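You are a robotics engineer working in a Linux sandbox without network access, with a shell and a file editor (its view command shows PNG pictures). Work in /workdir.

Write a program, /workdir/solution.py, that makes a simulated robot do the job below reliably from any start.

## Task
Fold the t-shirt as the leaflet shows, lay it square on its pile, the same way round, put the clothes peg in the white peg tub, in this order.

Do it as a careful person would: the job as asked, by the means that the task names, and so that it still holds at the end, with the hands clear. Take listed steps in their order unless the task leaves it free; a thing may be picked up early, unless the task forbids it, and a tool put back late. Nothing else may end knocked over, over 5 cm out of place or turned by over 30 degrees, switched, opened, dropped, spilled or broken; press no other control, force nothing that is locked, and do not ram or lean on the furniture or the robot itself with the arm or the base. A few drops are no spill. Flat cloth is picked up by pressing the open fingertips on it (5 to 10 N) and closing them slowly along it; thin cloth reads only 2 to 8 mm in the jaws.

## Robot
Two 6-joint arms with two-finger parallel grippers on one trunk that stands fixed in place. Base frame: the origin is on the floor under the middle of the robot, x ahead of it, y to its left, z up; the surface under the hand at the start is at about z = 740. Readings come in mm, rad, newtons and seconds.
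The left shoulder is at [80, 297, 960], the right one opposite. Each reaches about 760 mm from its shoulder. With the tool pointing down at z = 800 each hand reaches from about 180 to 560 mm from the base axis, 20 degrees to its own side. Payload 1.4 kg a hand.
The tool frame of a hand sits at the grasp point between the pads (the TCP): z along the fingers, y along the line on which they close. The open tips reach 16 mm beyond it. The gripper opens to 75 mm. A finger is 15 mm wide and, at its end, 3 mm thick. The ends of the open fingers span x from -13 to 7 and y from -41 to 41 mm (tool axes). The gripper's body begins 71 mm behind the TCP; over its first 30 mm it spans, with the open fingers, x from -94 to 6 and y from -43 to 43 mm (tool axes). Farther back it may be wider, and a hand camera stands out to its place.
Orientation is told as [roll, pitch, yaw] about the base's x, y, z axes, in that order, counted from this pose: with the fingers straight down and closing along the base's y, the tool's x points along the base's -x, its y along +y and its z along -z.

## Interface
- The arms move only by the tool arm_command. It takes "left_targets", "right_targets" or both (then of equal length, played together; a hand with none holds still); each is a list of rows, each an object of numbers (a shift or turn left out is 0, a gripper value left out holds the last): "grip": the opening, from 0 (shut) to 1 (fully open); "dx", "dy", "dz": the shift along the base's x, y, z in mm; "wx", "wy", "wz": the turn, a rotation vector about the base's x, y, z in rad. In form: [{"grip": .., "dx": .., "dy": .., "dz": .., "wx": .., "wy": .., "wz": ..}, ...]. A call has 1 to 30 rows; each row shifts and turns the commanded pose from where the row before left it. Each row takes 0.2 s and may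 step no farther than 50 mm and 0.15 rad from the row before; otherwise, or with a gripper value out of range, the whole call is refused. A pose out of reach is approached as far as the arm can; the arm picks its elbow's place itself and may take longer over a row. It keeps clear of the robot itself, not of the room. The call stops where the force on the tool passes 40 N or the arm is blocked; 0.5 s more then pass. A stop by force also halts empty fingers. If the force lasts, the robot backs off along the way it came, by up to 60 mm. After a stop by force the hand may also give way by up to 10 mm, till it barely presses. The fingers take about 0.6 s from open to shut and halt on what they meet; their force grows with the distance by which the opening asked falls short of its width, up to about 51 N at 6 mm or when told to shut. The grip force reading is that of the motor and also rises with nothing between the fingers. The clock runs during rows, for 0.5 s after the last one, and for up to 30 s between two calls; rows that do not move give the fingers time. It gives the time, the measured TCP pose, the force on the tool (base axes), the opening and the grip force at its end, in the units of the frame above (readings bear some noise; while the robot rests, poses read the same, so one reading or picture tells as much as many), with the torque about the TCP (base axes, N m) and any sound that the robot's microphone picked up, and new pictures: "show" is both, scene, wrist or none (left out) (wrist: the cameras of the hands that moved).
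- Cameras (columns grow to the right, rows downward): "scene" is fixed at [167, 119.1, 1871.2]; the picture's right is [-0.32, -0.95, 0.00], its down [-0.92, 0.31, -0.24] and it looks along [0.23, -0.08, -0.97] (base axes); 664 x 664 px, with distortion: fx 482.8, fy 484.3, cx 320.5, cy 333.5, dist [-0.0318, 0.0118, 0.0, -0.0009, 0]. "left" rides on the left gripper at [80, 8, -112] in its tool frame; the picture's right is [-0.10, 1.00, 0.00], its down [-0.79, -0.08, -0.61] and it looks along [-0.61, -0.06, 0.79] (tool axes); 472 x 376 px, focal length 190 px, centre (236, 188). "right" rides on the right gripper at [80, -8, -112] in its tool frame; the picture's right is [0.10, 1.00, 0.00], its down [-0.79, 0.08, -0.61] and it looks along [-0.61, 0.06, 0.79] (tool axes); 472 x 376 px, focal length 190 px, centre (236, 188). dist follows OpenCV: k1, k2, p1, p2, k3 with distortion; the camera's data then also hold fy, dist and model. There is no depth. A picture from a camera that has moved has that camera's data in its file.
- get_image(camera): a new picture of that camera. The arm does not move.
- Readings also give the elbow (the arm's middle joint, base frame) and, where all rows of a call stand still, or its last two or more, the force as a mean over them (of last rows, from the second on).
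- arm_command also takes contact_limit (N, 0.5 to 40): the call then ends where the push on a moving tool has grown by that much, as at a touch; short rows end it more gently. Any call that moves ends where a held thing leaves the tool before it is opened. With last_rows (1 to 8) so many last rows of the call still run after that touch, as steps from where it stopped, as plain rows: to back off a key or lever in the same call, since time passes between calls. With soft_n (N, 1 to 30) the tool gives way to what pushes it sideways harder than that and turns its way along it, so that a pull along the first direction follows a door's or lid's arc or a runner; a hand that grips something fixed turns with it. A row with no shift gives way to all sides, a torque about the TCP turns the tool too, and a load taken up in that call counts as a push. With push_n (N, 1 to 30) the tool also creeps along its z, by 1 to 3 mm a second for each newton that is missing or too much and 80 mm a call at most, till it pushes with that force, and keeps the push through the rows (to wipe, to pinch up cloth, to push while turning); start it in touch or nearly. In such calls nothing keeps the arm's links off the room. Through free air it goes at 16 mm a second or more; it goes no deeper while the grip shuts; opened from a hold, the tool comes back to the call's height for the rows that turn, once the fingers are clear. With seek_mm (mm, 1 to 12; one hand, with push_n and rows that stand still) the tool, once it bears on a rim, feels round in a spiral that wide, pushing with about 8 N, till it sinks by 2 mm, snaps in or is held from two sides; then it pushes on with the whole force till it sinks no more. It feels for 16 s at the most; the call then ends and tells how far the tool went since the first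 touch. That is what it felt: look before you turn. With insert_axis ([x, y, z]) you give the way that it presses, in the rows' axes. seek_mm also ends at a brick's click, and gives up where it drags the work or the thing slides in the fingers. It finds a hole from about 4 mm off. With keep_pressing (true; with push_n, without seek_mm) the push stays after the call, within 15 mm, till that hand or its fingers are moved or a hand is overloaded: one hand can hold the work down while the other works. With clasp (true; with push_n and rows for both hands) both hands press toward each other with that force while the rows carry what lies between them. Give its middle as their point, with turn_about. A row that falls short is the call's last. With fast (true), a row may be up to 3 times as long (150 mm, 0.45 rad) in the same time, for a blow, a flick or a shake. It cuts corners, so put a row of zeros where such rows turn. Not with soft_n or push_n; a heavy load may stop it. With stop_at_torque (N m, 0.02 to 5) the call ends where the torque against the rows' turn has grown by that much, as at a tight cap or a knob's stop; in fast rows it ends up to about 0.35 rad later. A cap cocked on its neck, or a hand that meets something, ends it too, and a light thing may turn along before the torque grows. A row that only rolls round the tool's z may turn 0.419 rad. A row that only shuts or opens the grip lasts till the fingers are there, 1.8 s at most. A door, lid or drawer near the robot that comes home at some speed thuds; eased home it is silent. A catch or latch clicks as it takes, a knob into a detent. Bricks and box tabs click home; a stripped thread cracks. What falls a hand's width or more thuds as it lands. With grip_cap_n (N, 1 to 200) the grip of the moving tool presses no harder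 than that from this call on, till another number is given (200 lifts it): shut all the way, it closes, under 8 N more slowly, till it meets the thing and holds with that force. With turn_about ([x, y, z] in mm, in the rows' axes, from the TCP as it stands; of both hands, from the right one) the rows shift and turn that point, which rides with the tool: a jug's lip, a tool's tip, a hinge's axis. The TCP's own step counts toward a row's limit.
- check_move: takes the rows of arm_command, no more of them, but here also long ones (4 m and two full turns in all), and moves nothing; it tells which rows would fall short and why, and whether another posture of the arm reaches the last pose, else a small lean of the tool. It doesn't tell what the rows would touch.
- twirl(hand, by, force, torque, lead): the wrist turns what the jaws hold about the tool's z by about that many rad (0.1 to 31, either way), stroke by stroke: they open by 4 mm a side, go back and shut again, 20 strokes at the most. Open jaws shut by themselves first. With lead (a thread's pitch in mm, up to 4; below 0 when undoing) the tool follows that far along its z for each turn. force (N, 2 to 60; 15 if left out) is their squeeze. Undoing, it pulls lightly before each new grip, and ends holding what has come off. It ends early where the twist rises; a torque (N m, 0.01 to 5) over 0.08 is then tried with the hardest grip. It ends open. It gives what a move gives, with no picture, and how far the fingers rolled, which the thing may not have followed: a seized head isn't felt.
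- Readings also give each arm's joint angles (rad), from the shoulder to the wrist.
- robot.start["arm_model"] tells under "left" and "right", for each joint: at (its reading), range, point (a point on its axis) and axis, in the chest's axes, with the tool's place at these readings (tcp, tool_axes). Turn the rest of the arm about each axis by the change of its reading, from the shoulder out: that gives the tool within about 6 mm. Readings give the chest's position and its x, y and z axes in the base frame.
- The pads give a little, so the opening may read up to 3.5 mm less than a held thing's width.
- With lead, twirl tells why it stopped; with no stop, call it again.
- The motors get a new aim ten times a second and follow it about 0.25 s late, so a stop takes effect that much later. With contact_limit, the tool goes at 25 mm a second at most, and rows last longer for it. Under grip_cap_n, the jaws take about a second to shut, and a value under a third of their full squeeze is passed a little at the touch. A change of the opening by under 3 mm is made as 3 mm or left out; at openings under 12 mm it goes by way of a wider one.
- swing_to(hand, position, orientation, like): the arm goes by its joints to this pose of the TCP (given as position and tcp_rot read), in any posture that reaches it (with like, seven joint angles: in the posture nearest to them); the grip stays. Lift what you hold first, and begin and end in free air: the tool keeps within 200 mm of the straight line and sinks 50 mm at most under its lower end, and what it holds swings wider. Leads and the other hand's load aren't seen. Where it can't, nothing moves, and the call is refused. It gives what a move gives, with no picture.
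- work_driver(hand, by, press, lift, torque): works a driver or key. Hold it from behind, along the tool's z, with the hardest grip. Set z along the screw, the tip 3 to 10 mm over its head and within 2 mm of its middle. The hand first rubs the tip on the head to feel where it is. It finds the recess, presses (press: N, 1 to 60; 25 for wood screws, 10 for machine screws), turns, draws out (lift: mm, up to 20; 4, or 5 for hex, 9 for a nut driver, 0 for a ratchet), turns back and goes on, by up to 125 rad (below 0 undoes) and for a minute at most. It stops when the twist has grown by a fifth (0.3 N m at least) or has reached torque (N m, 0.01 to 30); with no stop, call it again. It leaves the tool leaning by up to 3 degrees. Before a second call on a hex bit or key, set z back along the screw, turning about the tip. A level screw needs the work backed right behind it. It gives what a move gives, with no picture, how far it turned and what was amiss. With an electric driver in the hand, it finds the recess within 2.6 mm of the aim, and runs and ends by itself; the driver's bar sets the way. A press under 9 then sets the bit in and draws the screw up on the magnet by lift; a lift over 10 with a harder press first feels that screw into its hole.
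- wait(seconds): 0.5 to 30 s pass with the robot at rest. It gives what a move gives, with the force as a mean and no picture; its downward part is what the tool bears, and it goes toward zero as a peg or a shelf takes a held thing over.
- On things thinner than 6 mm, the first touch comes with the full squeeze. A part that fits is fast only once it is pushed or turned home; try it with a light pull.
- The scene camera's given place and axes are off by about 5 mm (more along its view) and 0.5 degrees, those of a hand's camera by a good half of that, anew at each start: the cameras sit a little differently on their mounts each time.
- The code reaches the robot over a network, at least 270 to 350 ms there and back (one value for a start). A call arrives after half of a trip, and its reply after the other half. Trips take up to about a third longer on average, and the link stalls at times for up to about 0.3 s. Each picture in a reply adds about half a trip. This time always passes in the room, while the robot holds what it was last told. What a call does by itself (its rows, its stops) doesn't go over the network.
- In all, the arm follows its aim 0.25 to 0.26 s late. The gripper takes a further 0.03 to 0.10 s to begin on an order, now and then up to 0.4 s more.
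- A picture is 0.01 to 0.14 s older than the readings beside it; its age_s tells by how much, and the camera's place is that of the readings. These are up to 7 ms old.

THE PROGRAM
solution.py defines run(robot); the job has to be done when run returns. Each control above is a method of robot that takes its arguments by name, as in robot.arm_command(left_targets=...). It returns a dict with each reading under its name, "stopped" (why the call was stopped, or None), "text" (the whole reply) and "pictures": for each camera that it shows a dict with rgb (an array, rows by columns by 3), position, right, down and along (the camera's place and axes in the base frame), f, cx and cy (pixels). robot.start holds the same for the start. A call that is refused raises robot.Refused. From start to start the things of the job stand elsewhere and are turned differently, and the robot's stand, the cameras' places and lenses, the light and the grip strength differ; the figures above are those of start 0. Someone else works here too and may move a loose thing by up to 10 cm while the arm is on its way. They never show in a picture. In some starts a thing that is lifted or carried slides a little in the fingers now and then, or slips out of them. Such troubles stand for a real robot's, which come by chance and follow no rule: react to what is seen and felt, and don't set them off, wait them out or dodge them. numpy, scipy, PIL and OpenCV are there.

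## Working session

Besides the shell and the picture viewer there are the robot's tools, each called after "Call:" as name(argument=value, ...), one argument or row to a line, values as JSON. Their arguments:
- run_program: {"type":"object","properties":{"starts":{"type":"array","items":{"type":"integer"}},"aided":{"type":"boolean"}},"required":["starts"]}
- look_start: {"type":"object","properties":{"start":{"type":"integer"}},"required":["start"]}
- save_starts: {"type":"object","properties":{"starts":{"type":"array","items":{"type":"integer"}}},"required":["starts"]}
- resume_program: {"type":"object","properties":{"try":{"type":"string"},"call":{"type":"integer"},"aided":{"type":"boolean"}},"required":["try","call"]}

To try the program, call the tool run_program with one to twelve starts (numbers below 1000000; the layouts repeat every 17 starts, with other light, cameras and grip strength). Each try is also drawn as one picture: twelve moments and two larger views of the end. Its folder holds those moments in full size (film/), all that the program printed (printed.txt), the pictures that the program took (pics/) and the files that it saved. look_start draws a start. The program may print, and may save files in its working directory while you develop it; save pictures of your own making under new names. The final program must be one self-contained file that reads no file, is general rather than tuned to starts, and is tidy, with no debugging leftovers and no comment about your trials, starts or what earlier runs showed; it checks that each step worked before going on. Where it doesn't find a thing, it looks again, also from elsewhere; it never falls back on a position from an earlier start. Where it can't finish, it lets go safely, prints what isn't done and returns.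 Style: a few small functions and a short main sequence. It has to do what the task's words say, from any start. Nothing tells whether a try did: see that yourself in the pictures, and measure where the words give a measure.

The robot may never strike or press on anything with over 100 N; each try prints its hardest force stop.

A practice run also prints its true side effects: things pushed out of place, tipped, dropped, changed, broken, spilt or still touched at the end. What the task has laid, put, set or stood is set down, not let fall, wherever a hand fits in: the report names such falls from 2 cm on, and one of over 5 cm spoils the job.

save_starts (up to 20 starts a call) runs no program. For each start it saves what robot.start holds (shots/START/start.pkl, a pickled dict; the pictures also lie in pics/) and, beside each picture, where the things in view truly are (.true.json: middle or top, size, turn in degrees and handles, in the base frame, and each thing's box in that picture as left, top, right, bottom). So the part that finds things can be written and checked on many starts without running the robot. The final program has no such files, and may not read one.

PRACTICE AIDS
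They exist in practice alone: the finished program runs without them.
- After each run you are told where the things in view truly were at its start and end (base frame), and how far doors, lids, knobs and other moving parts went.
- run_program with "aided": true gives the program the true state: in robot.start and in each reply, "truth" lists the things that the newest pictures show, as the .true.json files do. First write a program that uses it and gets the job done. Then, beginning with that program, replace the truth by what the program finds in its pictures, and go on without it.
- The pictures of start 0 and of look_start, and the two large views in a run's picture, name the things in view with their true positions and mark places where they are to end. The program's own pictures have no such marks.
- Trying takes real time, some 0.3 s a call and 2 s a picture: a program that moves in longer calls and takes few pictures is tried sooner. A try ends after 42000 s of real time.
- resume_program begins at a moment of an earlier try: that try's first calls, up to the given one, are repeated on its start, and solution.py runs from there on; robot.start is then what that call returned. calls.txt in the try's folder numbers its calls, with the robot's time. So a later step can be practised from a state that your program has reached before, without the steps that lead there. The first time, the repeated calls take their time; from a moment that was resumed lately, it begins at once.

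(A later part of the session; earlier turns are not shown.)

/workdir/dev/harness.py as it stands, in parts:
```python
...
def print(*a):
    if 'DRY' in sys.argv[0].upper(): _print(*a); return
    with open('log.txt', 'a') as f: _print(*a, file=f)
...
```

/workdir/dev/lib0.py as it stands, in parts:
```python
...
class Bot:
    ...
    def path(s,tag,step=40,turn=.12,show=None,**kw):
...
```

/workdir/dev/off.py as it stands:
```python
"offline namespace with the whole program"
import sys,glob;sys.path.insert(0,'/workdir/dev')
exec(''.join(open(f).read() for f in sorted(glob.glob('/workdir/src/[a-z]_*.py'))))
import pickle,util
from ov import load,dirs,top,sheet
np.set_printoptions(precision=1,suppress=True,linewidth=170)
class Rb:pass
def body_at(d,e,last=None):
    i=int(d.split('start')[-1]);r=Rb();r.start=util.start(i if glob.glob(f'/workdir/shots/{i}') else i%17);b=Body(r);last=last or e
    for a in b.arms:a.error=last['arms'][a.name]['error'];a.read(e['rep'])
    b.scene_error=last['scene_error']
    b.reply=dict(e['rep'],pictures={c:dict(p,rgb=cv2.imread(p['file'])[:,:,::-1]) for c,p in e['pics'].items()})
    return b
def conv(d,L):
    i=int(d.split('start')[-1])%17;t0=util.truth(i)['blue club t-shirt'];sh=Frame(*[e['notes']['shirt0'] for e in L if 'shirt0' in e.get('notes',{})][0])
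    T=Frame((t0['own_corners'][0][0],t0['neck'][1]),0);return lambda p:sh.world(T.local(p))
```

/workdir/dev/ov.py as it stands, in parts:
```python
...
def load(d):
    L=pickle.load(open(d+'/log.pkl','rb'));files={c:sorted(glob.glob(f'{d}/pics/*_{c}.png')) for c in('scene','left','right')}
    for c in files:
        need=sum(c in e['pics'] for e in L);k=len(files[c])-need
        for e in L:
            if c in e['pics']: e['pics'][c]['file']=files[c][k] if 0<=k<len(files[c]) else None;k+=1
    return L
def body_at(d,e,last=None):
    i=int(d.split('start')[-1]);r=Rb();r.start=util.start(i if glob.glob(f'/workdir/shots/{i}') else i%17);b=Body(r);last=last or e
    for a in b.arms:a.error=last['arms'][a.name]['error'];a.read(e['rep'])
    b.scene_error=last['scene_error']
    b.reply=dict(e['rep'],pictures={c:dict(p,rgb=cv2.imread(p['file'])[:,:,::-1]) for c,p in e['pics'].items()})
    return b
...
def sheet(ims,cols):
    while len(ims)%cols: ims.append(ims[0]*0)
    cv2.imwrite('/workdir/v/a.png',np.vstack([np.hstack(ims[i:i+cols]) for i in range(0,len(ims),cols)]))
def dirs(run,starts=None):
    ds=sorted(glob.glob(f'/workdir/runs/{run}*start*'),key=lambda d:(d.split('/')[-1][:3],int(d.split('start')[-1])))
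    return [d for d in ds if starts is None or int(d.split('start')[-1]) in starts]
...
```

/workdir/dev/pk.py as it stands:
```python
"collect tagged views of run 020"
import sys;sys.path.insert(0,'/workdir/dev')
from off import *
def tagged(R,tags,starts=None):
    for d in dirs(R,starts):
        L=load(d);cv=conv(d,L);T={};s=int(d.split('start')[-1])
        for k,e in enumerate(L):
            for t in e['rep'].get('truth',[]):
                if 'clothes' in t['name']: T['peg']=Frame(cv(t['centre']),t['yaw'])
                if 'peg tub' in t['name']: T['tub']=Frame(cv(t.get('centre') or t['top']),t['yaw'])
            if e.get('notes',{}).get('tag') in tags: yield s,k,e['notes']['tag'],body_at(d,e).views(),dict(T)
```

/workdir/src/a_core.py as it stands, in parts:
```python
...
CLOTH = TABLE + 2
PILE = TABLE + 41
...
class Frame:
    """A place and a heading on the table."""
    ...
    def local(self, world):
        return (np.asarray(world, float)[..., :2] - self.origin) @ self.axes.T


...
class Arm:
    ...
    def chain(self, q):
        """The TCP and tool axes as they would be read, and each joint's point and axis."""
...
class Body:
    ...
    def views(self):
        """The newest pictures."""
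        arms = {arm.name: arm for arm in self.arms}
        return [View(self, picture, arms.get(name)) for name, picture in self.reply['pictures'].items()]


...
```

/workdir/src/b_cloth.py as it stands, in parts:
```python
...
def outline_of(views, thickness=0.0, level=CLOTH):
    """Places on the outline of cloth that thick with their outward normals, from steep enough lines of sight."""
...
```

View /workdir/v/a.png

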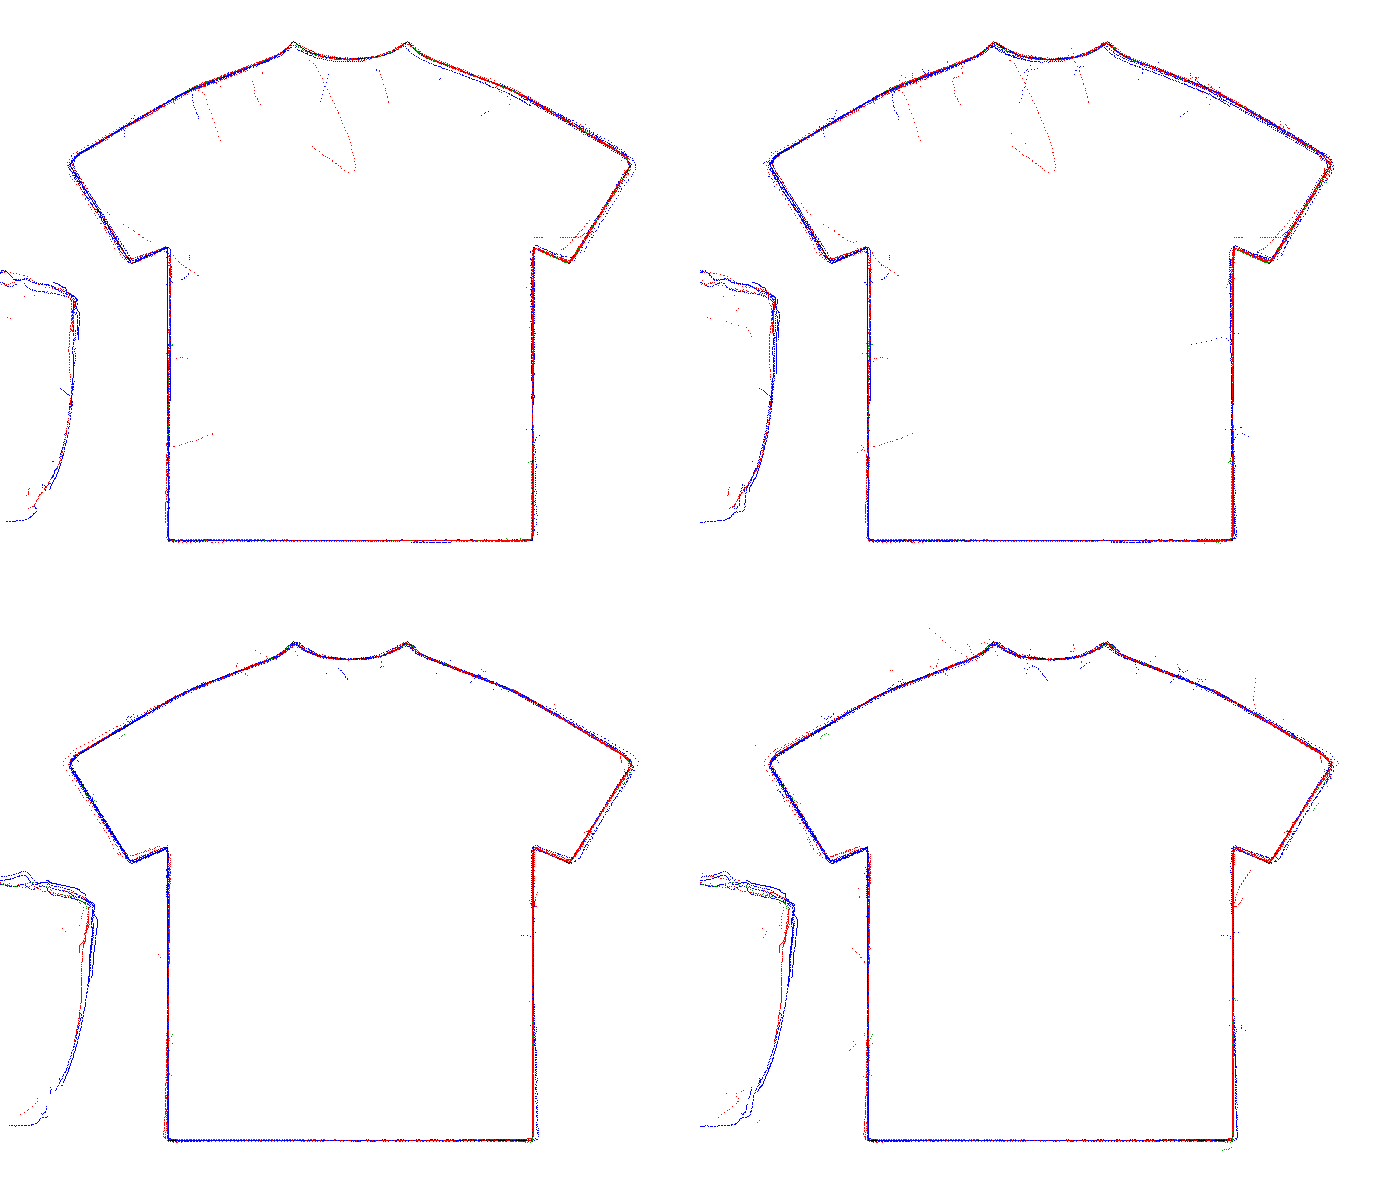

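```bash
cd /workdir; grep -B3 -A3 "!!" runs/021_start104/log.txt | cut -c1-150; echo; grep -B3 -A2 "!! stopped" runs/021_start108/log.txt | cut -c1-150; echo; sed -n '/offsets \[21.8/,$p' runs/021_start108/log.txt | grep -v "spot\|box" | head -50 | cut -c1-150
```

```text
 51 hover     t=158.2 T=35791 r tip [291.7 -98.  773.6] miss [-0.7 -1.1 -1.4] F [0.2, 0.7, 3.8] w 35.0 0.2 
 52 pinch     t=160.1 T=35835 l tip [285.8  39.4 742.1] miss [0. 0. 0.] F [-0.9, 1.4, 2.8] w 35.8 0.6 NOT OK
 52 pinch     t=160.1 T=35835 r tip [288.2 -99.5 745.8] miss [0. 0. 0.] F [0.1, -0.3, 3.3] w 35.0 0.3 NOT OK
    !! stopped in row 5 (right hand): the force on the tool passed its limit at 40 N (the readings are from after the stop); the commanded pose is now
 53 pinch     t=163.6 T=36038 l tip [305.7  31.5 742.1] miss [-3.9 -4.6 -0.2] F [-6.9, 2.9, 8.2] w 2.0 53.0 
 53 pinch     t=163.6 T=36038 r tip [307.  -92.8 743.6] miss [-3.2  4.   1.3] F [-7.5, -2.1, 12.2] w 4.5 14.3 
 54 pinch_end t=164.9 T=36108 l tip [307.9  32.4 753.4] miss [-1.7 -3.8  1.1] F [-0.1, -0.6, -4.4] w 2.0 52.5 
--
 89 carry     t=271.4 T=38643 r tip [221.3 315.3 803.8] miss [6.9 5.2 8.8] F [-0.9, -5.8, 5.5] w 7.3 18.3 
 90 let_go    t=274.0 T=38738 l tip [227.7 482.9 794.3] miss [0. 0. 0.] F [-1.8, 0.5, -0.3] w 26.3 0.4 NOT OK
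 90 let_go    t=274.0 T=38738 r tip [207.2 313.6 803.1] miss [0. 0. 0.] F [-0.1, -1.5, 0.6] w 25.8 0.1 NOT OK
    !! stopped in row 4 (right hand): the arm was blocked (arm near the robot's body); the commanded pose is now the measured one
 91 let_go    t=276.2 T=38795 l tip [233.6 487.4 873.3] miss [ 5.9  4.4 -1. ] F [-1.2, 0.1, -3.1] w 26.3 0.0 
 91 let_go    t=276.2 T=38795 r tip [212.9 320.5 895.7] miss [ 5.7  6.9 12.6] F [-3.7, -11.6, -0.2] w 25.8 0.1 
 92 travel    t=283.1 T=38808 r tip [ 253.6 -471.2  998.1] miss [ 3.6 -1.2 -1.9] F [4.7, -3.3, 2.8] w 74.8 0.0 

 53 hover     t=158.4 T=35778 r tip [294.9 -52.4 775.1] miss [0.5 0.1 0.1] F [-0.3, 0.2, 4.2] w 35.8 0.0 
 54 pinch     t=160.2 T=35830 l tip [287.6  97.9 743.1] miss [0. 0. 0.] F [0.5, 0.3, 2.8] w 35.6 0.5 NOT OK
 54 pinch     t=160.2 T=35830 r tip [289.3 -56.5 739.1] miss [0. 0. 0.] F [0.0, 0.3, -0.2] w 35.8 0.1 NOT OK
    !! stopped in row 5 (left hand): the force on the tool passed its limit at 40 N (the readings are from after the stop); the commanded pose is now 
 55 pinch     t=163.7 T=36038 l tip [304.2  89.7 741.8] miss [-5.5 -4.  -0.6] F [-6.5, 0.5, 9.8] w 4.5 6.2 
 55 pinch     t=163.7 T=36038 r tip [305.2 -53.  740. ] miss [-6.9 -0.9 -2.4] F [-6.8, -3.0, 5.1] w 2.8 53.2 

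   offsets [21.8 -6.5 -2. ]
 85 carry     t=266.6 T=38554 l tip [224.8 574.5 809.8] miss [ 3.4 -3.3  0.8] F [1.4, -2.8, 3.0] w 7.0 20.2 
 85 carry     t=266.6 T=38554 r tip [247.4 409.9 821.8] miss [ 1.1  1.6 12.8] F [-0.5, 3.2, 3.3] w 6.4 12.3 
 86 carry     t=269.2 T=38641 l tip [216.7 574.8 799.5] miss [ 3.3 -2.7  4.5] F [2.8, -2.7, 6.6] w 7.3 21.1 
 86 carry     t=269.2 T=38641 r tip [240.9 413.2 809. ] miss [ 2.6  5.2 14. ] F [-4.9, -14.4, 4.3] w 6.4 12.9 
 87 let_go    t=273.9 T=38746 l tip [189.2 586.5 869.5] miss [-4.8 10.2 -5.5] F [-0.3, 0.2, -4.7] w 26.3 0.0 
 87 let_go    t=273.9 T=38746 r tip [212.5 402.  860.6] miss [  3.2  -4.8 -14.4] F [2.9, 17.0, -1.2] w 26.0 0.0 
 88 travel    t=275.5 T=38750 r tip [215.  401.6 866.3] miss [0. 0. 0.] F [3.5, 12.9, -2.9] w 26.0 0.1 NOT OK
    !! right hand out of reach, approached as far as the arm can: row 1 (row 1: the arm would meet the other arm; short by 28.0 mm and 0.0 rad)
 89 travel    t=280.0 T=38760 l tip [ 261.4  504.9 1016.8] miss [-1.8 10.7  0.8] F [-0.8, 0.6, -3.1] w 75.0 0.0 
 90 travel    t=281.6 T=38764 l tip [ 289.   497.5 1013.6] miss [0. 0. 0.] F [-5.8, -3.7, -4.6] w 75.0 0.0 NOT OK
    !! left hand out of reach, approached as far as the arm can: row 3 (row 3: the arm would meet the other arm; short by 21.0 mm and 0.035 rad)
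   offsets [ 2.7 11.   2. ]
 91 travel    t=283.0 T=38767 r tip [213.6 401.8 866.5] miss [0. 0. 0.] F [1.1, 6.6, -2.8] w 26.0 0.0 NOT OK
    !! right hand out of reach, approached as far as the arm can: row 1 (row 1: the arm would meet the other arm; short by 44.0 mm and 0.017 rad)
 92 travel    t=284.3 T=38772 l tip [ 289.3  497.7 1014. ] miss [0. 0. 0.] F [-4.4, -2.5, -3.5] w 75.0 0.0 NOT OK
    !! left hand out of reach, approached as far as the arm can: row 2 (row 2: the arm would meet the other arm; short by 35.0 mm and 0.087 rad)
   on pile laid middle [-0.1 -3.2] corners [ 104.  112. -115.   96. -100. -103.  110. -119.] top 817.0 neck [118.5  10.9] fit [ 3.  -2.6]
 93 travel    t=286.0 T=38775 r tip [214.5 401.4 866.7] miss [0. 0. 0.] F [0.9, 5.1, -2.5] w 63.0 0.1 NOT OK
    !! right hand out of reach, approached as far as the arm can: row 1 (row 1: the arm would meet the other arm; short by 45.0 mm and 0.017 rad)
 94 travel    t=287.3 T=38778 l tip [ 289.7  497.6 1014.5] miss [0. 0. 0.] F [-5.0, -3.5, -3.3] w 75.0 0.1 NOT OK
    !! left hand out of reach, approached as far as the arm can: row 2 (row 2: the arm would meet the other arm; short by 45.0 mm and 0.052 rad)
   see peg tub (array([530., 493.]), np.int64(73)) true (array([529.2, 501. ]), -107.0)
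 95 travel    t=288.8 T=38782 r tip [215.6 402.1 871.8] miss [0. 0. 0.] F [1.7, 7.0, -2.6] w 72.0 0.0 NOT OK
    !! right hand out of reach, approached as far as the arm can: row 1 (row 1: the arm would meet the other arm; short by 46.0 mm and 0.017 rad)
 96 travel    t=290.1 T=38785 l tip [ 289.9  497.6 1013.9] miss [0. 0. 0.] F [-5.3, -2.7, -3.3] w 75.0 0.0 NOT OK
    !! left hand out of reach, approached as far as the arm can: row 2 (row 2: the arm would meet the other arm; short by 35.0 mm and 0.052 rad)
   see peg tub (array([530., 493.]), np.int64(73)) true (array([529.2, 501. ]), -107.0)
 97 travel    t=292.3 T=38789 l tip [ 256.   468.9 1002.8] miss [ 6.  -1.1  2.8] F [5.3, 4.0, 2.9] w 75.0 0.0 
 98 travel    t=297.9 T=38801 r tip [ 334.  -255.6 1004.2] miss [-6.   4.4 14.2] F [4.4, 0.5, 2.5] w 75.0 0.0 
   see clothes (array([ 334.3, -184.6]), np.float64(-180.0)) true (array([ 340.4, -185.6]), 1.0)
   white_around False
 99 travel    t=300.4 T=38805 r tip [ 324.6 -183.8  856.5] miss [-9.7  0.8  1.5] F [0.8, -1.2, 2.4] w 49.0 0.1 
   see clothes (array([ 334.4, -182.7]), np.float64(-178.5)) true (array([ 340.4, -185.6]), 1.0)
100 pick_peg  t=302.7 T=38810 r tip [ 333.9 -181.9  794.8] miss [-0.5  0.8  4.8] F [0.4, 0.3, 2.2] w 49.0 0.0 
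   see clothes (array([ 336. , -183.2]), np.float64(-179.0)) true (array([ 340.4, -185.6]), 1.0)
101 pick_peg  t=304.6 T=38813 r tip [ 339.  -182.7  767.6] miss [3.  0.5 6.6] F [0.9, 1.2, 3.0] w 49.0 0.0 
102 pick_peg  t=306.3 T=38816 r tip [ 338.1 -182.2  751.1] miss [2.  1.  6.1] F [0.3, 1.4, 3.6] w 49.0 0.1 
103 pick_peg  t=307.9 T=38818 r tip [ 337.3 -181.9  750.7] miss [1.3 1.3 5.7] F [-4.3, -2.0, 0.9] w 24.9 0.0 
104 pick_peg  t=309.4 T=38821 r tip [ 341.7 -180.   801.4] miss [5.7 3.1 6.4] F [-0.4, -0.7, -3.8] w 0.0 0.2 
105 pick_peg  t=311.3 T=38824 r tip [ 345.  -179.5  866. ] miss [ 8.9  3.7 11. ] F [0.4, -0.3, -2.9] w 49.3 0.0 
106 travel    t=313.6 T=38828 r tip [ 234.7 -226.7 1004.8] miss [ 4.8  1.5 14.8] F [1.3, -0.6, 1.8] w 75.0 0.0 
   see clothes (array([ 331.9, -186.3]), np.float64(178.8)) true (array([ 340.4, -184.6]), 1.0)
   white_around False
107 travel    t=316.4 T=38833 r tip [ 324.  -191.7  854.4] miss [-7.9 -5.4 -0.6] F [-5.2, -1.6, -0.6] w 51.0 0.1 
   see clothes (array([ 335.3, -183.6]), np.float64(-179.6)) true (array([ 340.4, -184.6]), 1.0)
108 pick_peg  t=318.7 T=38838 r tip [ 324.8 -187.7  790.4] miss [-10.5  -4.    0.4] F [-0.1, -0.3, 2.0] w 47.9 0.1 
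   see clothes (array([ 335.4, -182.3]), np.float64(-179.0)) true (array([ 340.4, -184.6]), 1.0)
109 pick_peg  t=320.6 T=38841 r tip [ 337.1 -182.2  768.4] miss [1.8 0.1 7.4] F [-0.3, -0.7, 3.2] w 47.9 0.0 
110 pick_peg  t=322.2 T=38843 r tip [ 335.3 -180.8  752.5] miss [-0.   1.4  7.5] F [0.7, -1.8, 3.4] w 47.9 0.0 
```

```bash
cd /workdir; sed -n '/on pile/,$p' runs/021_start114/log.txt | grep -v "spot\|box" | cut -c1-140 | tail -n 42
```

```text
   see peg tub (array([590., 267.]), np.int64(90)) true (array([599.9, 266.1]), -87.0)
 99 travel    t=301.9 T=38550 l tip [459.4 273.1 966.9] miss [-5.9 -1.6  1.9] F [-11.1, 0.8, -5.2] w 74.7 0.1 
   see peg tub (array([593., 270.]), np.int64(90)) true (array([599.9, 266.1]), -87.0)
100 travel    t=304.9 T=38556 l tip [ 251.4  469.4 1000.6] miss [ 1.4 -0.6  0.6] F [3.3, 3.9, 3.0] w 74.7 0.1 
101 travel    t=307.7 T=38562 r tip [ 334.5 -255.   984.4] miss [-5.5  5.  -5.6] F [-6.9, -0.3, -4.4] w 75.0 0.1 
   see clothes (array([ 300.3, -341.6]), np.float64(-170.6)) true (array([ 301.2, -340.5]), 8.0)
   white_around False
102 travel    t=310.3 T=38567 r tip [ 298.5 -344.2  855.1] miss [-1.8 -2.6  0.1] F [6.4, -0.2, 0.3] w 48.6 0.0 
   see clothes (array([ 298.6, -340.7]), np.float64(-171.7)) true (array([ 301.2, -340.5]), 8.0)
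103 pick_peg  t=312.7 T=38572 r tip [ 299.7 -341.7  790.4] miss [ 1.1 -1.   0.4] F [0.5, -1.0, 3.3] w 48.6 0.0 
   see clothes (array([ 300.2, -338.9]), np.float64(-172.4)) true (array([ 301.2, -340.5]), 8.0)
104 pick_peg  t=314.7 T=38576 r tip [ 298.4 -340.5  761.1] miss [-1.8 -1.7  0.1] F [0.3, -0.4, 3.7] w 48.6 0.0 
105 pick_peg  t=316.5 T=38579 r tip [ 302.2 -338.5  745. ] miss [1.9 0.4 0. ] F [1.4, -0.8, 3.8] w 48.6 0.1 
106 pick_peg  t=318.2 T=38582 r tip [ 298.8 -338.1  743.5] miss [-1.4  0.7 -1.5] F [4.1, -0.3, -2.1] w 24.9 0.0 
107 pick_peg  t=319.7 T=38587 r tip [ 306.5 -339.   794.4] miss [ 6.3 -0.2 -0.6] F [-0.4, -0.3, -3.6] w 16.9 21.2 
108 travel    t=323.4 T=38596 r tip [407.4  14.9 817.3] miss [-2.6  4.9  7.3] F [-11.5, -9.0, -1.5] w 16.7 23.0 
109 bring     t=325.1 T=38600 r tip [410.    9.9 788.3] miss [ 0.  -0.1 -4.7] F [1.3, 1.0, 1.9] w 16.7 23.3 
110 set_down  t=327.1 T=38605 r tip [409.4  10.4 760.4] miss [-0.6  0.4 -0.6] F [0.4, 1.0, 3.0] w 16.7 22.4 
111 set_down  t=328.8 T=38609 r tip [412.5  10.1 751.3] miss [2.5 0.1 6.3] F [0.9, 1.7, 7.4] w 16.7 22.5 
112 set_down  t=331.6 T=38615 r tip [414.   11.4 847.4] miss [ 4.   1.4 -7.6] F [0.3, 0.4, -2.9] w 30.8 0.0 
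113 travel    t=336.0 T=38624 r tip [ 250.7 -468.5  997. ] miss [ 0.7  1.5 -3. ] F [4.7, -4.4, 3.5] w 74.9 0.1 
114 travel    t=339.8 T=38632 l tip [319.   91.2 990.4] miss [1.9 0.8 0.4] F [-6.2, 4.8, -5.0] w 74.7 0.0 
   see clothes (array([409.9,  16.6]), np.float64(-176.5)) true (array([412.5,  13.7]), 0.0)
   white_around False
115 travel    t=342.8 T=38638 l tip [405.1  18.7 853. ] miss [-4.9  2.2 -2. ] F [-10.5, 5.8, -2.4] w 48.6 0.2 
   see clothes (array([412.2,  11.2]), np.float64(-178.9)) true (array([412.5,  13.7]), 0.0)
116 pick_peg  t=345.3 T=38644 l tip [411.4  10.6 794. ] miss [-0.7 -0.6  4. ] F [0.9, -1.1, 2.6] w 48.6 0.1 
   see clothes (array([412.5,   8.9]), np.float64(-179.8)) true (array([412.5,  13.7]), 0.0)
117 pick_peg  t=347.3 T=38648 l tip [413.1   9.8 759.9] miss [ 0.6  1.  -1.1] F [0.3, -0.1, 1.1] w 48.6 0.0 
118 pick_peg  t=349.0 T=38651 l tip [414.5   9.1 746.7] miss [1.9 0.2 1.7] F [0.8, 0.0, 2.1] w 48.6 0.0 
119 pick_peg  t=350.9 T=38654 l tip [413.2   9.6 743.4] miss [ 0.7  0.7 -1.6] F [3.5, -1.2, 2.6] w 20.5 0.0 
120 pick_peg  t=352.5 T=38660 l tip [415.4   7.7 789.5] miss [ 2.8 -1.2 -5.5] F [-0.7, 1.5, -3.0] w 18.4 20.8 
121 travel    t=357.3 T=38673 l tip [588.7 270.7 833.3] miss [ -4.3   0.7 -16.7] F [9.4, -1.8, -0.7] w 18.4 20.6 
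122 bring     t=359.4 T=38680 l tip [593.  270.5 793.9] miss [ 0.   0.5 -2.1] F [-3.1, 0.1, 0.7] w 18.4 20.9 
   tub_below True
123 set_down  t=361.5 T=38685 l tip [595.9 268.  768.3] miss [ 2.9 -2.   4.3] F [0.9, 0.7, 2.5] w 18.4 20.6 
124 set_down  t=363.2 T=38690 l tip [591.1 270.3 748.1] miss [-1.9  0.3  0.1] F [4.9, -0.3, 6.1] w 18.4 20.6 
125 set_down  t=366.0 T=38697 l tip [595.8 270.6 849. ] miss [ 2.8  0.6 -9. ] F [-7.1, 0.3, -2.1] w 32.5 0.1 
126 travel    t=370.0 T=38706 l tip [474.9 275.1 984.8] miss [ 3.9 -2.4 -5.2] F [11.1, -0.8, 3.8] w 74.9 0.0 
   see clothes (array([574.4, 273.8]), np.float64(89.3)) true (array([575.9, 270. ]), -94.0)
   white_around True
127 travel    t=373.0 T=38711 l tip [ 246.   466.9 1001.6] miss [-4.  -3.1  1.6] F [4.8, 3.6, 3.7] w 74.9 0.0 
```

```bash
cd /workdir; cat > /tmp/a.py <<'E'
import sys;sys.path.insert(0,'/workdir/dev')
from pk import *
ims=[]
for d in dirs('021',[104,108,112,116]):
    L=load(d);K=[k for k,e in enumerate(L) if e['who']=='let_go' and e['pics']]
    for k in [K[0]-1]+K[:1]:
        e=L[k];b=body_at(d,e);a=b.right
        cam=[v for v in b.views() if v.arm is a][0].place
        _,_,pts,_=a.chain(a.q+a.error[:6])
        print(d[-3:],k,'tip',a.tip,'goal',e['arms']['right']['goal'][0],'hlt',np.round(Rotation.from_matrix(a.axes*[-1,1,-1]).as_euler('ZXY',degrees=True)),'cam',cam,'pts',(pts[2:]+a.error[6:9]).round().astype(int).tolist(),'q',a.q.round(2).tolist())
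    if d[-3:] in('104','108'):
        p=b.reply['pictures'];ims.append(np.vstack([cv2.resize(p['scene']['rgb'][300:600,100:478,::-1],(944,750)),np.hstack([p['left']['rgb'][:,:,::-1],p['right']['rgb'][:,:,::-1]])]))
sheet(ims,2)
E
python /tmp/a.py
```

```text
104 88 tip [221.5 314.9 803.6] goal [214.4 310.1 795. ] hlt [ 89.  15. -44.] cam [237.7 171.4 839.3] pts [[160, -45, 1047], [244, 190, 1011], [271, 264, 981], [254, 260, 930]] q [1.23, 1.21, 0.74, 0.45, 1.14, -0.04]
104 89 tip [207.5 313.2 802.9] goal [207.2 313.6 803.1] hlt [ 91.  20. -44.] cam [229.9 170.  837. ] pts [[161, -45, 1046], [245, 190, 1007], [272, 263, 975], [252, 259, 926]] q [1.23, 1.21, 0.74, 0.44, 1.06, 0.0]
108 85 tip [240.5 413.2 809.1] goal [238.2 408.  795. ] hlt [ 81.   5. -66.] cam [224.9 266.  789.4] pts [[138, -29, 1019], [209, 204, 954], [234, 284, 960], [232, 301, 910]] q [1.27, 1.34, 0.72, -0.06, 1.36, -0.02]
108 86 tip [212.1 402.  860.6] goal [209.3 406.8 875. ] hlt [ 90. -28. -59.] cam [219.2 253.5 863.4] pts [[99, -36, 1064], [138, 207, 1009], [152, 290, 1011], [158, 302, 960]] q [1.4, 1.16, 0.85, 0.04, 1.64, -0.56]
112 82 tip [250.2 316.7 803.8] goal [243.2 311.6 795. ] hlt [ 94.   5. -44.] cam [269.5 173.8 841.8] pts [[157, -48, 1047], [248, 186, 1020], [276, 259, 989], [261, 255, 938]] q [1.21, 1.2, 0.72, 0.53, 1.24, -0.27]
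112 83 tip [207.3 309.9 868.5] goal [214.2 309.4 875. ] hlt [ 95.   2. -42.] cam [227.9 168.8 911.7] pts [[131, -59, 1084], [202, 183, 1088], [224, 258, 1056], [212, 252, 1005]] q [1.3, 1.04, 0.75, 0.66, 1.33, -0.26]
116 84 tip [262.4 361.5 801.3] goal [257.3 355.2 795. ] hlt [ 91.   5. -56.] cam [272.7 212.3 807.6] pts [[163, -43, 1033], [253, 188, 983], [283, 265, 971], [272, 272, 919]] q [1.19, 1.25, 0.75, 0.12, 1.18, -0.19]
116 85 tip [223.7 348.  864.9] goal [228.6 350.9 875. ] hlt [ 98. -19. -45.] cam [240.3 204.2 900.9] pts [[119, -49, 1075], [173, 197, 1063], [191, 277, 1043], [189, 277, 990]] q [1.34, 1.08, 0.78, 0.36, 1.5, -0.52]
```

View /workdir/v/a.png

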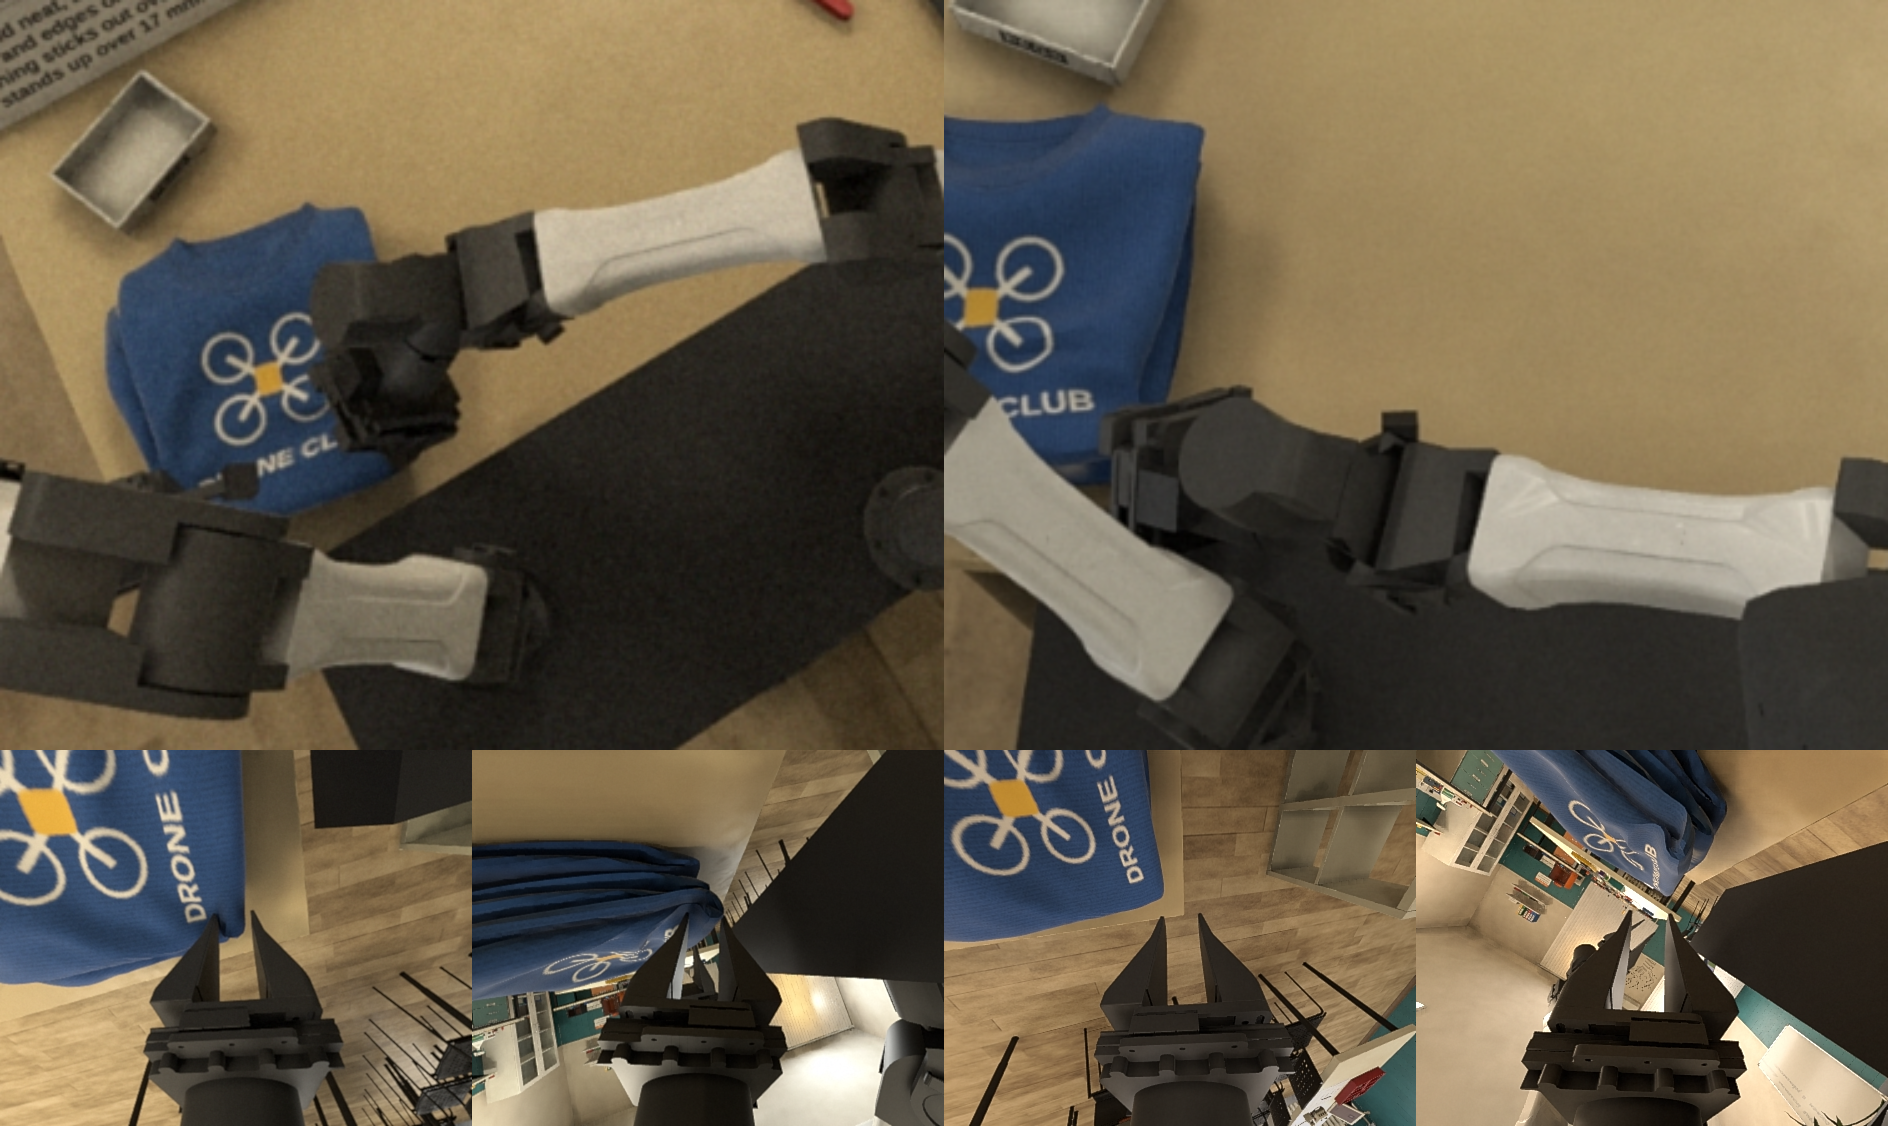

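```bash
cd /workdir; grep -B5 -A6 "!! stopped" runs/021_start114/log.txt | cut -c1-150; cat > dev/fin.py <<'E'
"fin.py R: the laid shirts from above (check_laid views) with the pile's true box"
import sys;sys.path.insert(0,'/workdir/dev')
from pk import *
ims=[]
for d in dirs(sys.argv[1],eval(sys.argv[2]) if len(sys.argv)>2 else None):
    L=load(d);K=[k for k,e in enumerate(L) if 'offsets' in e.get('notes',{}) and e['who']=='travel'];F=[e['notes']['pilefit'] for e in L if 'pilefit' in e.get('notes',{})]
    if not K: continue
    pile=Frame(*F[0][:2])
    for k in K[0]-1,K[0]:
        v=body_at(d,L[k]).views()[0];im=top(v,pile,(-160,160),(-150,150),1.0,PILE+15)
        cv2.rectangle(im,(150-107,160-122),(150+107,160+122),(0,0,255));cv2.putText(im,d.split('start')[-1],(3,18),0,.6,(0,0,255),2);ims.append(im)
sheet(ims,6)
E
python dev/fin.py 021
```

```text
 53 hover     t=162.2 T=35699 r tip [ 295.4 -206.4  760.8] miss [-0.4  0.3 -0.2] F [-1.0, -0.4, 3.0] w 35.3 0.0 
 54 pinch     t=165.9 T=35808 l tip [301.5 -70.5 741.9] miss [-6.2 -8.7 -0.4] F [-5.4, 4.1, 8.5] w 0.0 44.8 
 54 pinch     t=165.9 T=35808 r tip [ 298.8 -207.1  740.8] miss [-14.7  -1.2  -1.5] F [-7.9, 0.1, 15.0] w 4.8 12.0 
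 55 pinch_end t=168.1 T=35933 l tip [306.1 -70.  755. ] miss [0. 0. 0.] F [0.3, -0.2, -0.9] w 0.0 44.2 NOT OK
 55 pinch_end t=168.1 T=35933 r tip [ 309.  -207.8  751.8] miss [0. 0. 0.] F [-0.5, 0.4, -0.2] w 4.4 9.3 NOT OK
    !! stopped in row 3 (left hand): the held thing left the tool; the commanded pose is now the measured one
 56 let_go    t=170.7 T=36048 l tip [300.4 -78.9 847.5] miss [ 9.3 -8.3 12.4] F [0.1, 0.8, -1.6] w 30.0 0.1 
 57 travel    t=172.5 T=36121 l tip [291.9 -60.9 840.8] miss [ 1.   1.6 -2.2] F [-1.2, -0.1, -4.3] w 41.0 0.0 
 58 hover     t=174.6 T=36193 l tip [292.3 -62.4 789.6] miss [1.4 0.  1.6] F [-1.6, -0.7, 2.7] w 41.0 0.1 
 59 hover     t=176.3 T=36249 l tip [290.2 -62.5 773.5] miss [-0.7 -0.  -1.5] F [1.2, -0.6, 2.8] w 41.0 0.1 
 60 pinch     t=180.5 T=36389 l tip [305.7 -66.1 740.6] miss [-6.  -4.5 -1.7] F [-5.8, 3.7, 8.6] w 2.7 57.9 
 61 pinch_end t=182.1 T=36440 l tip [309.1 -65.5 753.8] miss [-2.6 -3.9  1.5] F [-1.6, -1.2, -4.3] w 2.7 58.0 
```

View /workdir/v/a.png

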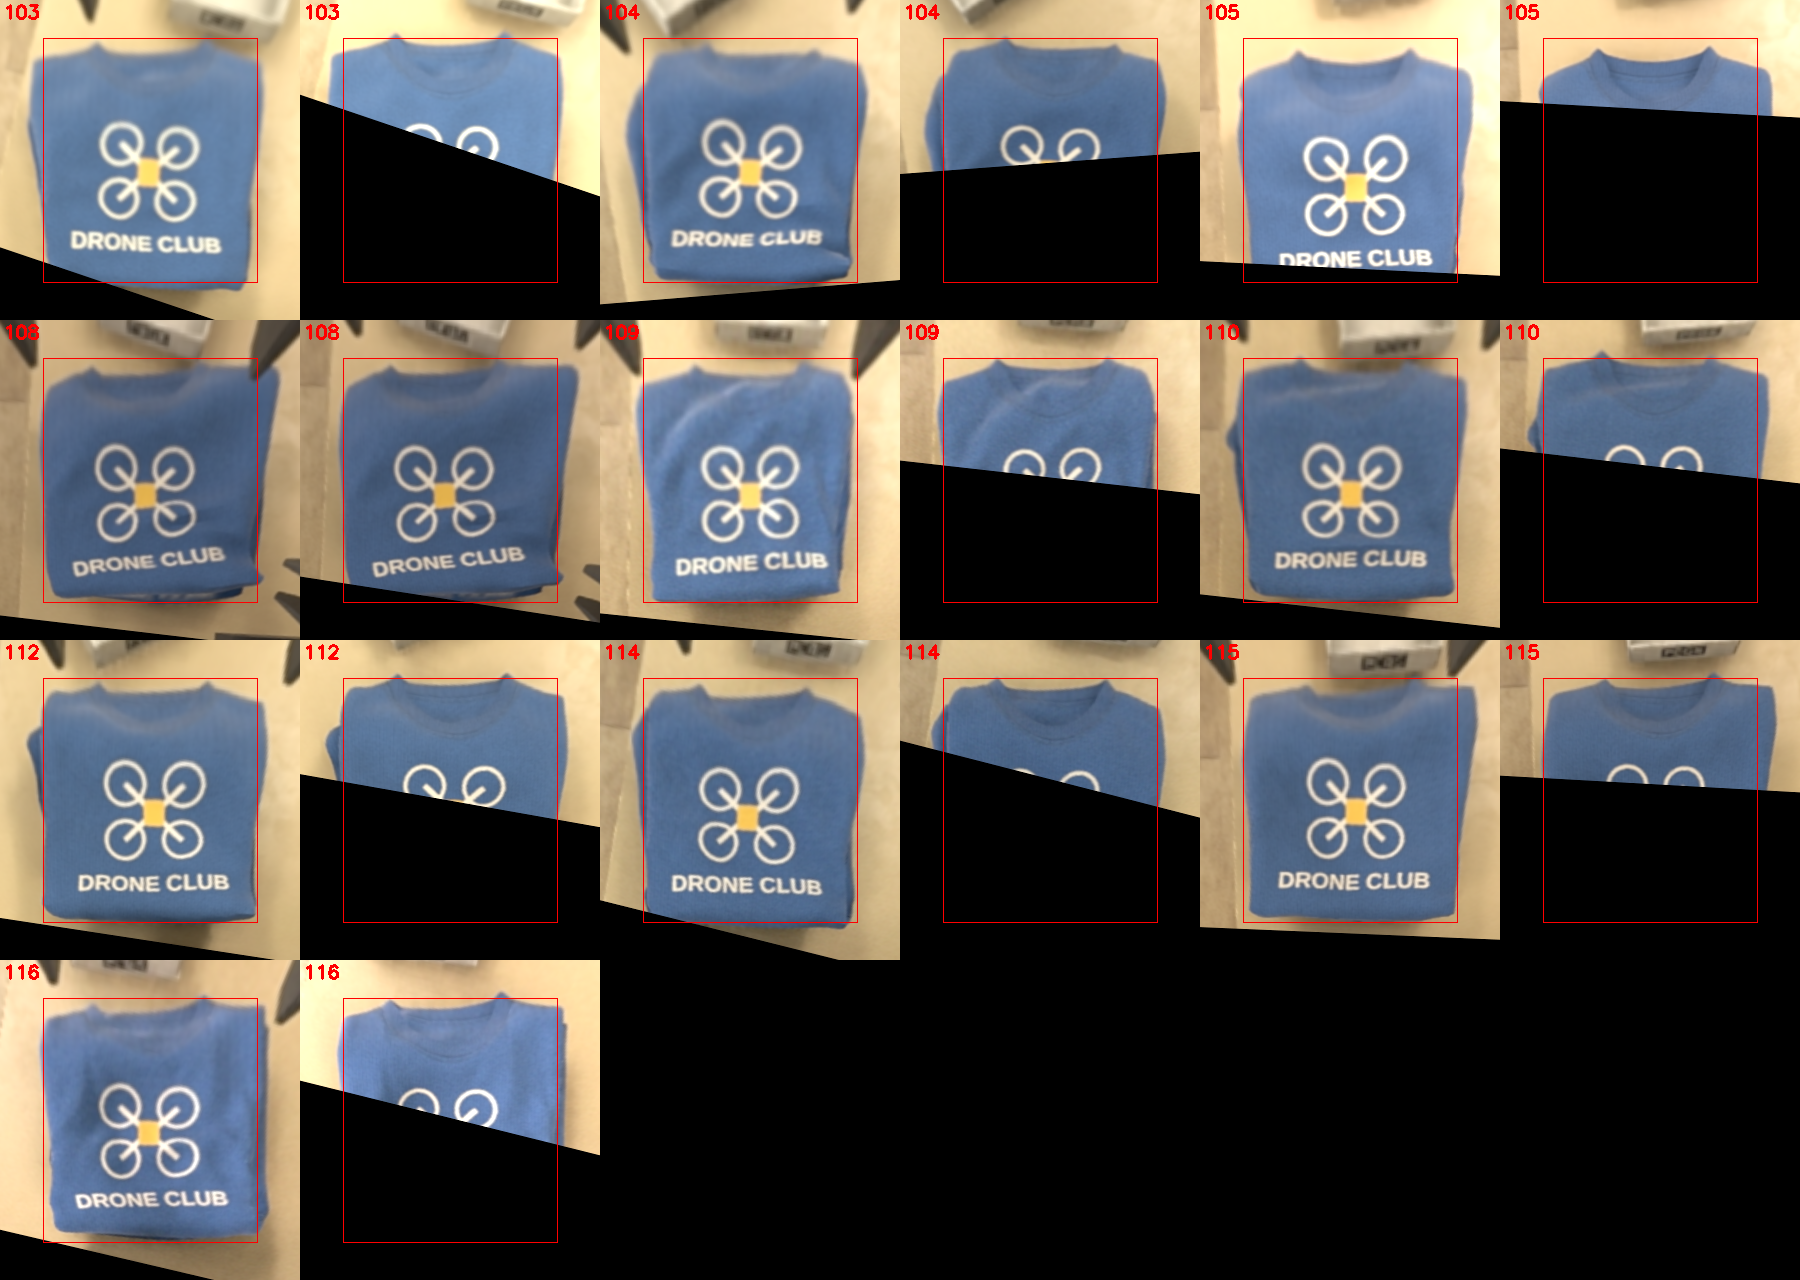

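```bash
cd /workdir; cat > dev/wd.py <<'E'
"widths along the strip, the pack and the laid shirt"
import sys;sys.path.insert(0,'/workdir/dev')
from pk import *
def prof(views,fr,us,th,level=CLOTH):
    p,n=outline_of(views,th,level);p=fr.local(p);n=n@fr.axes.T;o=[]
    for s in 1,-1:
        o.append([np.median(s*p[m,1]) if (m:=(s*n[:,1]>.7)&(abs(p[:,0]-u)<12)&(abs(s*p[:,1]-100)<45)).sum()>2 else np.nan for u in us])
    return np.array(o)
S=[];P=[];Q=[];Z=[]
for d in dirs(sys.argv[1]):
    L=load(d);N=lambda t:[k for k,e in enumerate(L) if t in e.get('notes',{})]
    if len(N('pack'))<2: continue
    V=lambda k,n:[v for e in L[k-n+1:k+1] if e['pics'] for v in body_at(d,e).views()]
    k=N('strip')[-1];s=prof(V(k,3),Frame(*L[k]['notes']['strip'][:2]),[-220,-150,-75,0,60,120,160,200],16);S.append(s)
    k=N('pack')[0];p=prof(V(k,2),Frame(*L[k]['notes']['pack'][:2]),[-90,-45,0,40,80],18);P.append(p)
    k=N('pack')[-1];q=prof(V(k,2),Frame(*L[k]['notes']['pack'][:2]),[90,45,0,-40,-80],18);Q.append(q)
    k=[k for k in N('offsets') if L[k]['who']=='travel'][0];z=prof(V(k,2),Frame(*L[N('pilefit')[0]]['notes']['pilefit'][:2]),[-90,-45,0,40,80],10,PILE+4);Z.append(z)
    f=lambda a:' '.join(f'{x:3.0f}' for x in a.sum(0))
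    print(d[-3:],'strip',f(s),'| pack',f(p),'| turned',f(q),'| laid',f(z))
np.set_printoptions(precision=0)
for A in S,P,Q,Z: print(np.nanmean(A,0).tolist().__repr__()[:0],np.nanmean(A,0)[0],np.nanmean(A,0)[1])
E
python dev/wd.py 021 2>/dev/null
```

```text
103 strip 189 193 198 194 188 194 192 188 | pack 207 210 204 199 195 | turned 211 213 208 199 192 | laid 203 208 222 232 231
104 strip 184 188 188 185 177 189 191 188 | pack 199 200 200 196 192 | turned 203 203 202 196 189 | laid 200 210 227 237 222
105 strip 190 200 201 196 184 189 187 183 | pack 206 210 206 199 189 | turned 206 210 204 194 188 | laid 206 214 224 232 228
108 strip 182 195 205 209 198 195 193 193 | pack 210 206 200 197 197 | turned 207 203 199 196 197 | laid 211 216 221 229 231
109 strip 194 194 193 184 178 182 182 181 | pack 191 194 198 202 200 | turned 195 197 199 200 197 | laid 189 194 208 214 213
110 strip 194 198 200 195 188 194 192 189 | pack 212 209 205 201 198 | turned 209 210 206 200 194 | laid 203 205 222 236 229
112 strip 194 198 197 199 188 192 190 187 | pack 205 203 201 200 199 | turned 201 201 200 198 199 | laid 210 209 220 234 224
114 strip 190 196 201 196 191 196 197 195 | pack 210 213 206 204 197 | turned 215 215 209 204 198 | laid 208 208 220 229 223
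115 strip 190 197 197 198 191 196 196 193 | pack 208 207 204 202 198 | turned 207 206 204 202 199 | laid 205 208 219 228 229
116 strip 192 203 204 202 191 196 196 194 | pack 206 216 212 203 198 | turned 210 216 211 200 198 | laid 215 214 216 225 225
 [95. 99. 98. 95. 91. 98. 99. 99.] [ 94.  98. 101. 101.  97.  94.  93.  90.]
 [104. 105. 102.  99.  97.] [102. 102. 102. 101.  99.]
 [101. 102. 102. 101.  98.] [105. 105. 102.  98.  97.]
 [102. 104. 110. 115. 110.] [103. 104. 110. 114. 115.]
```

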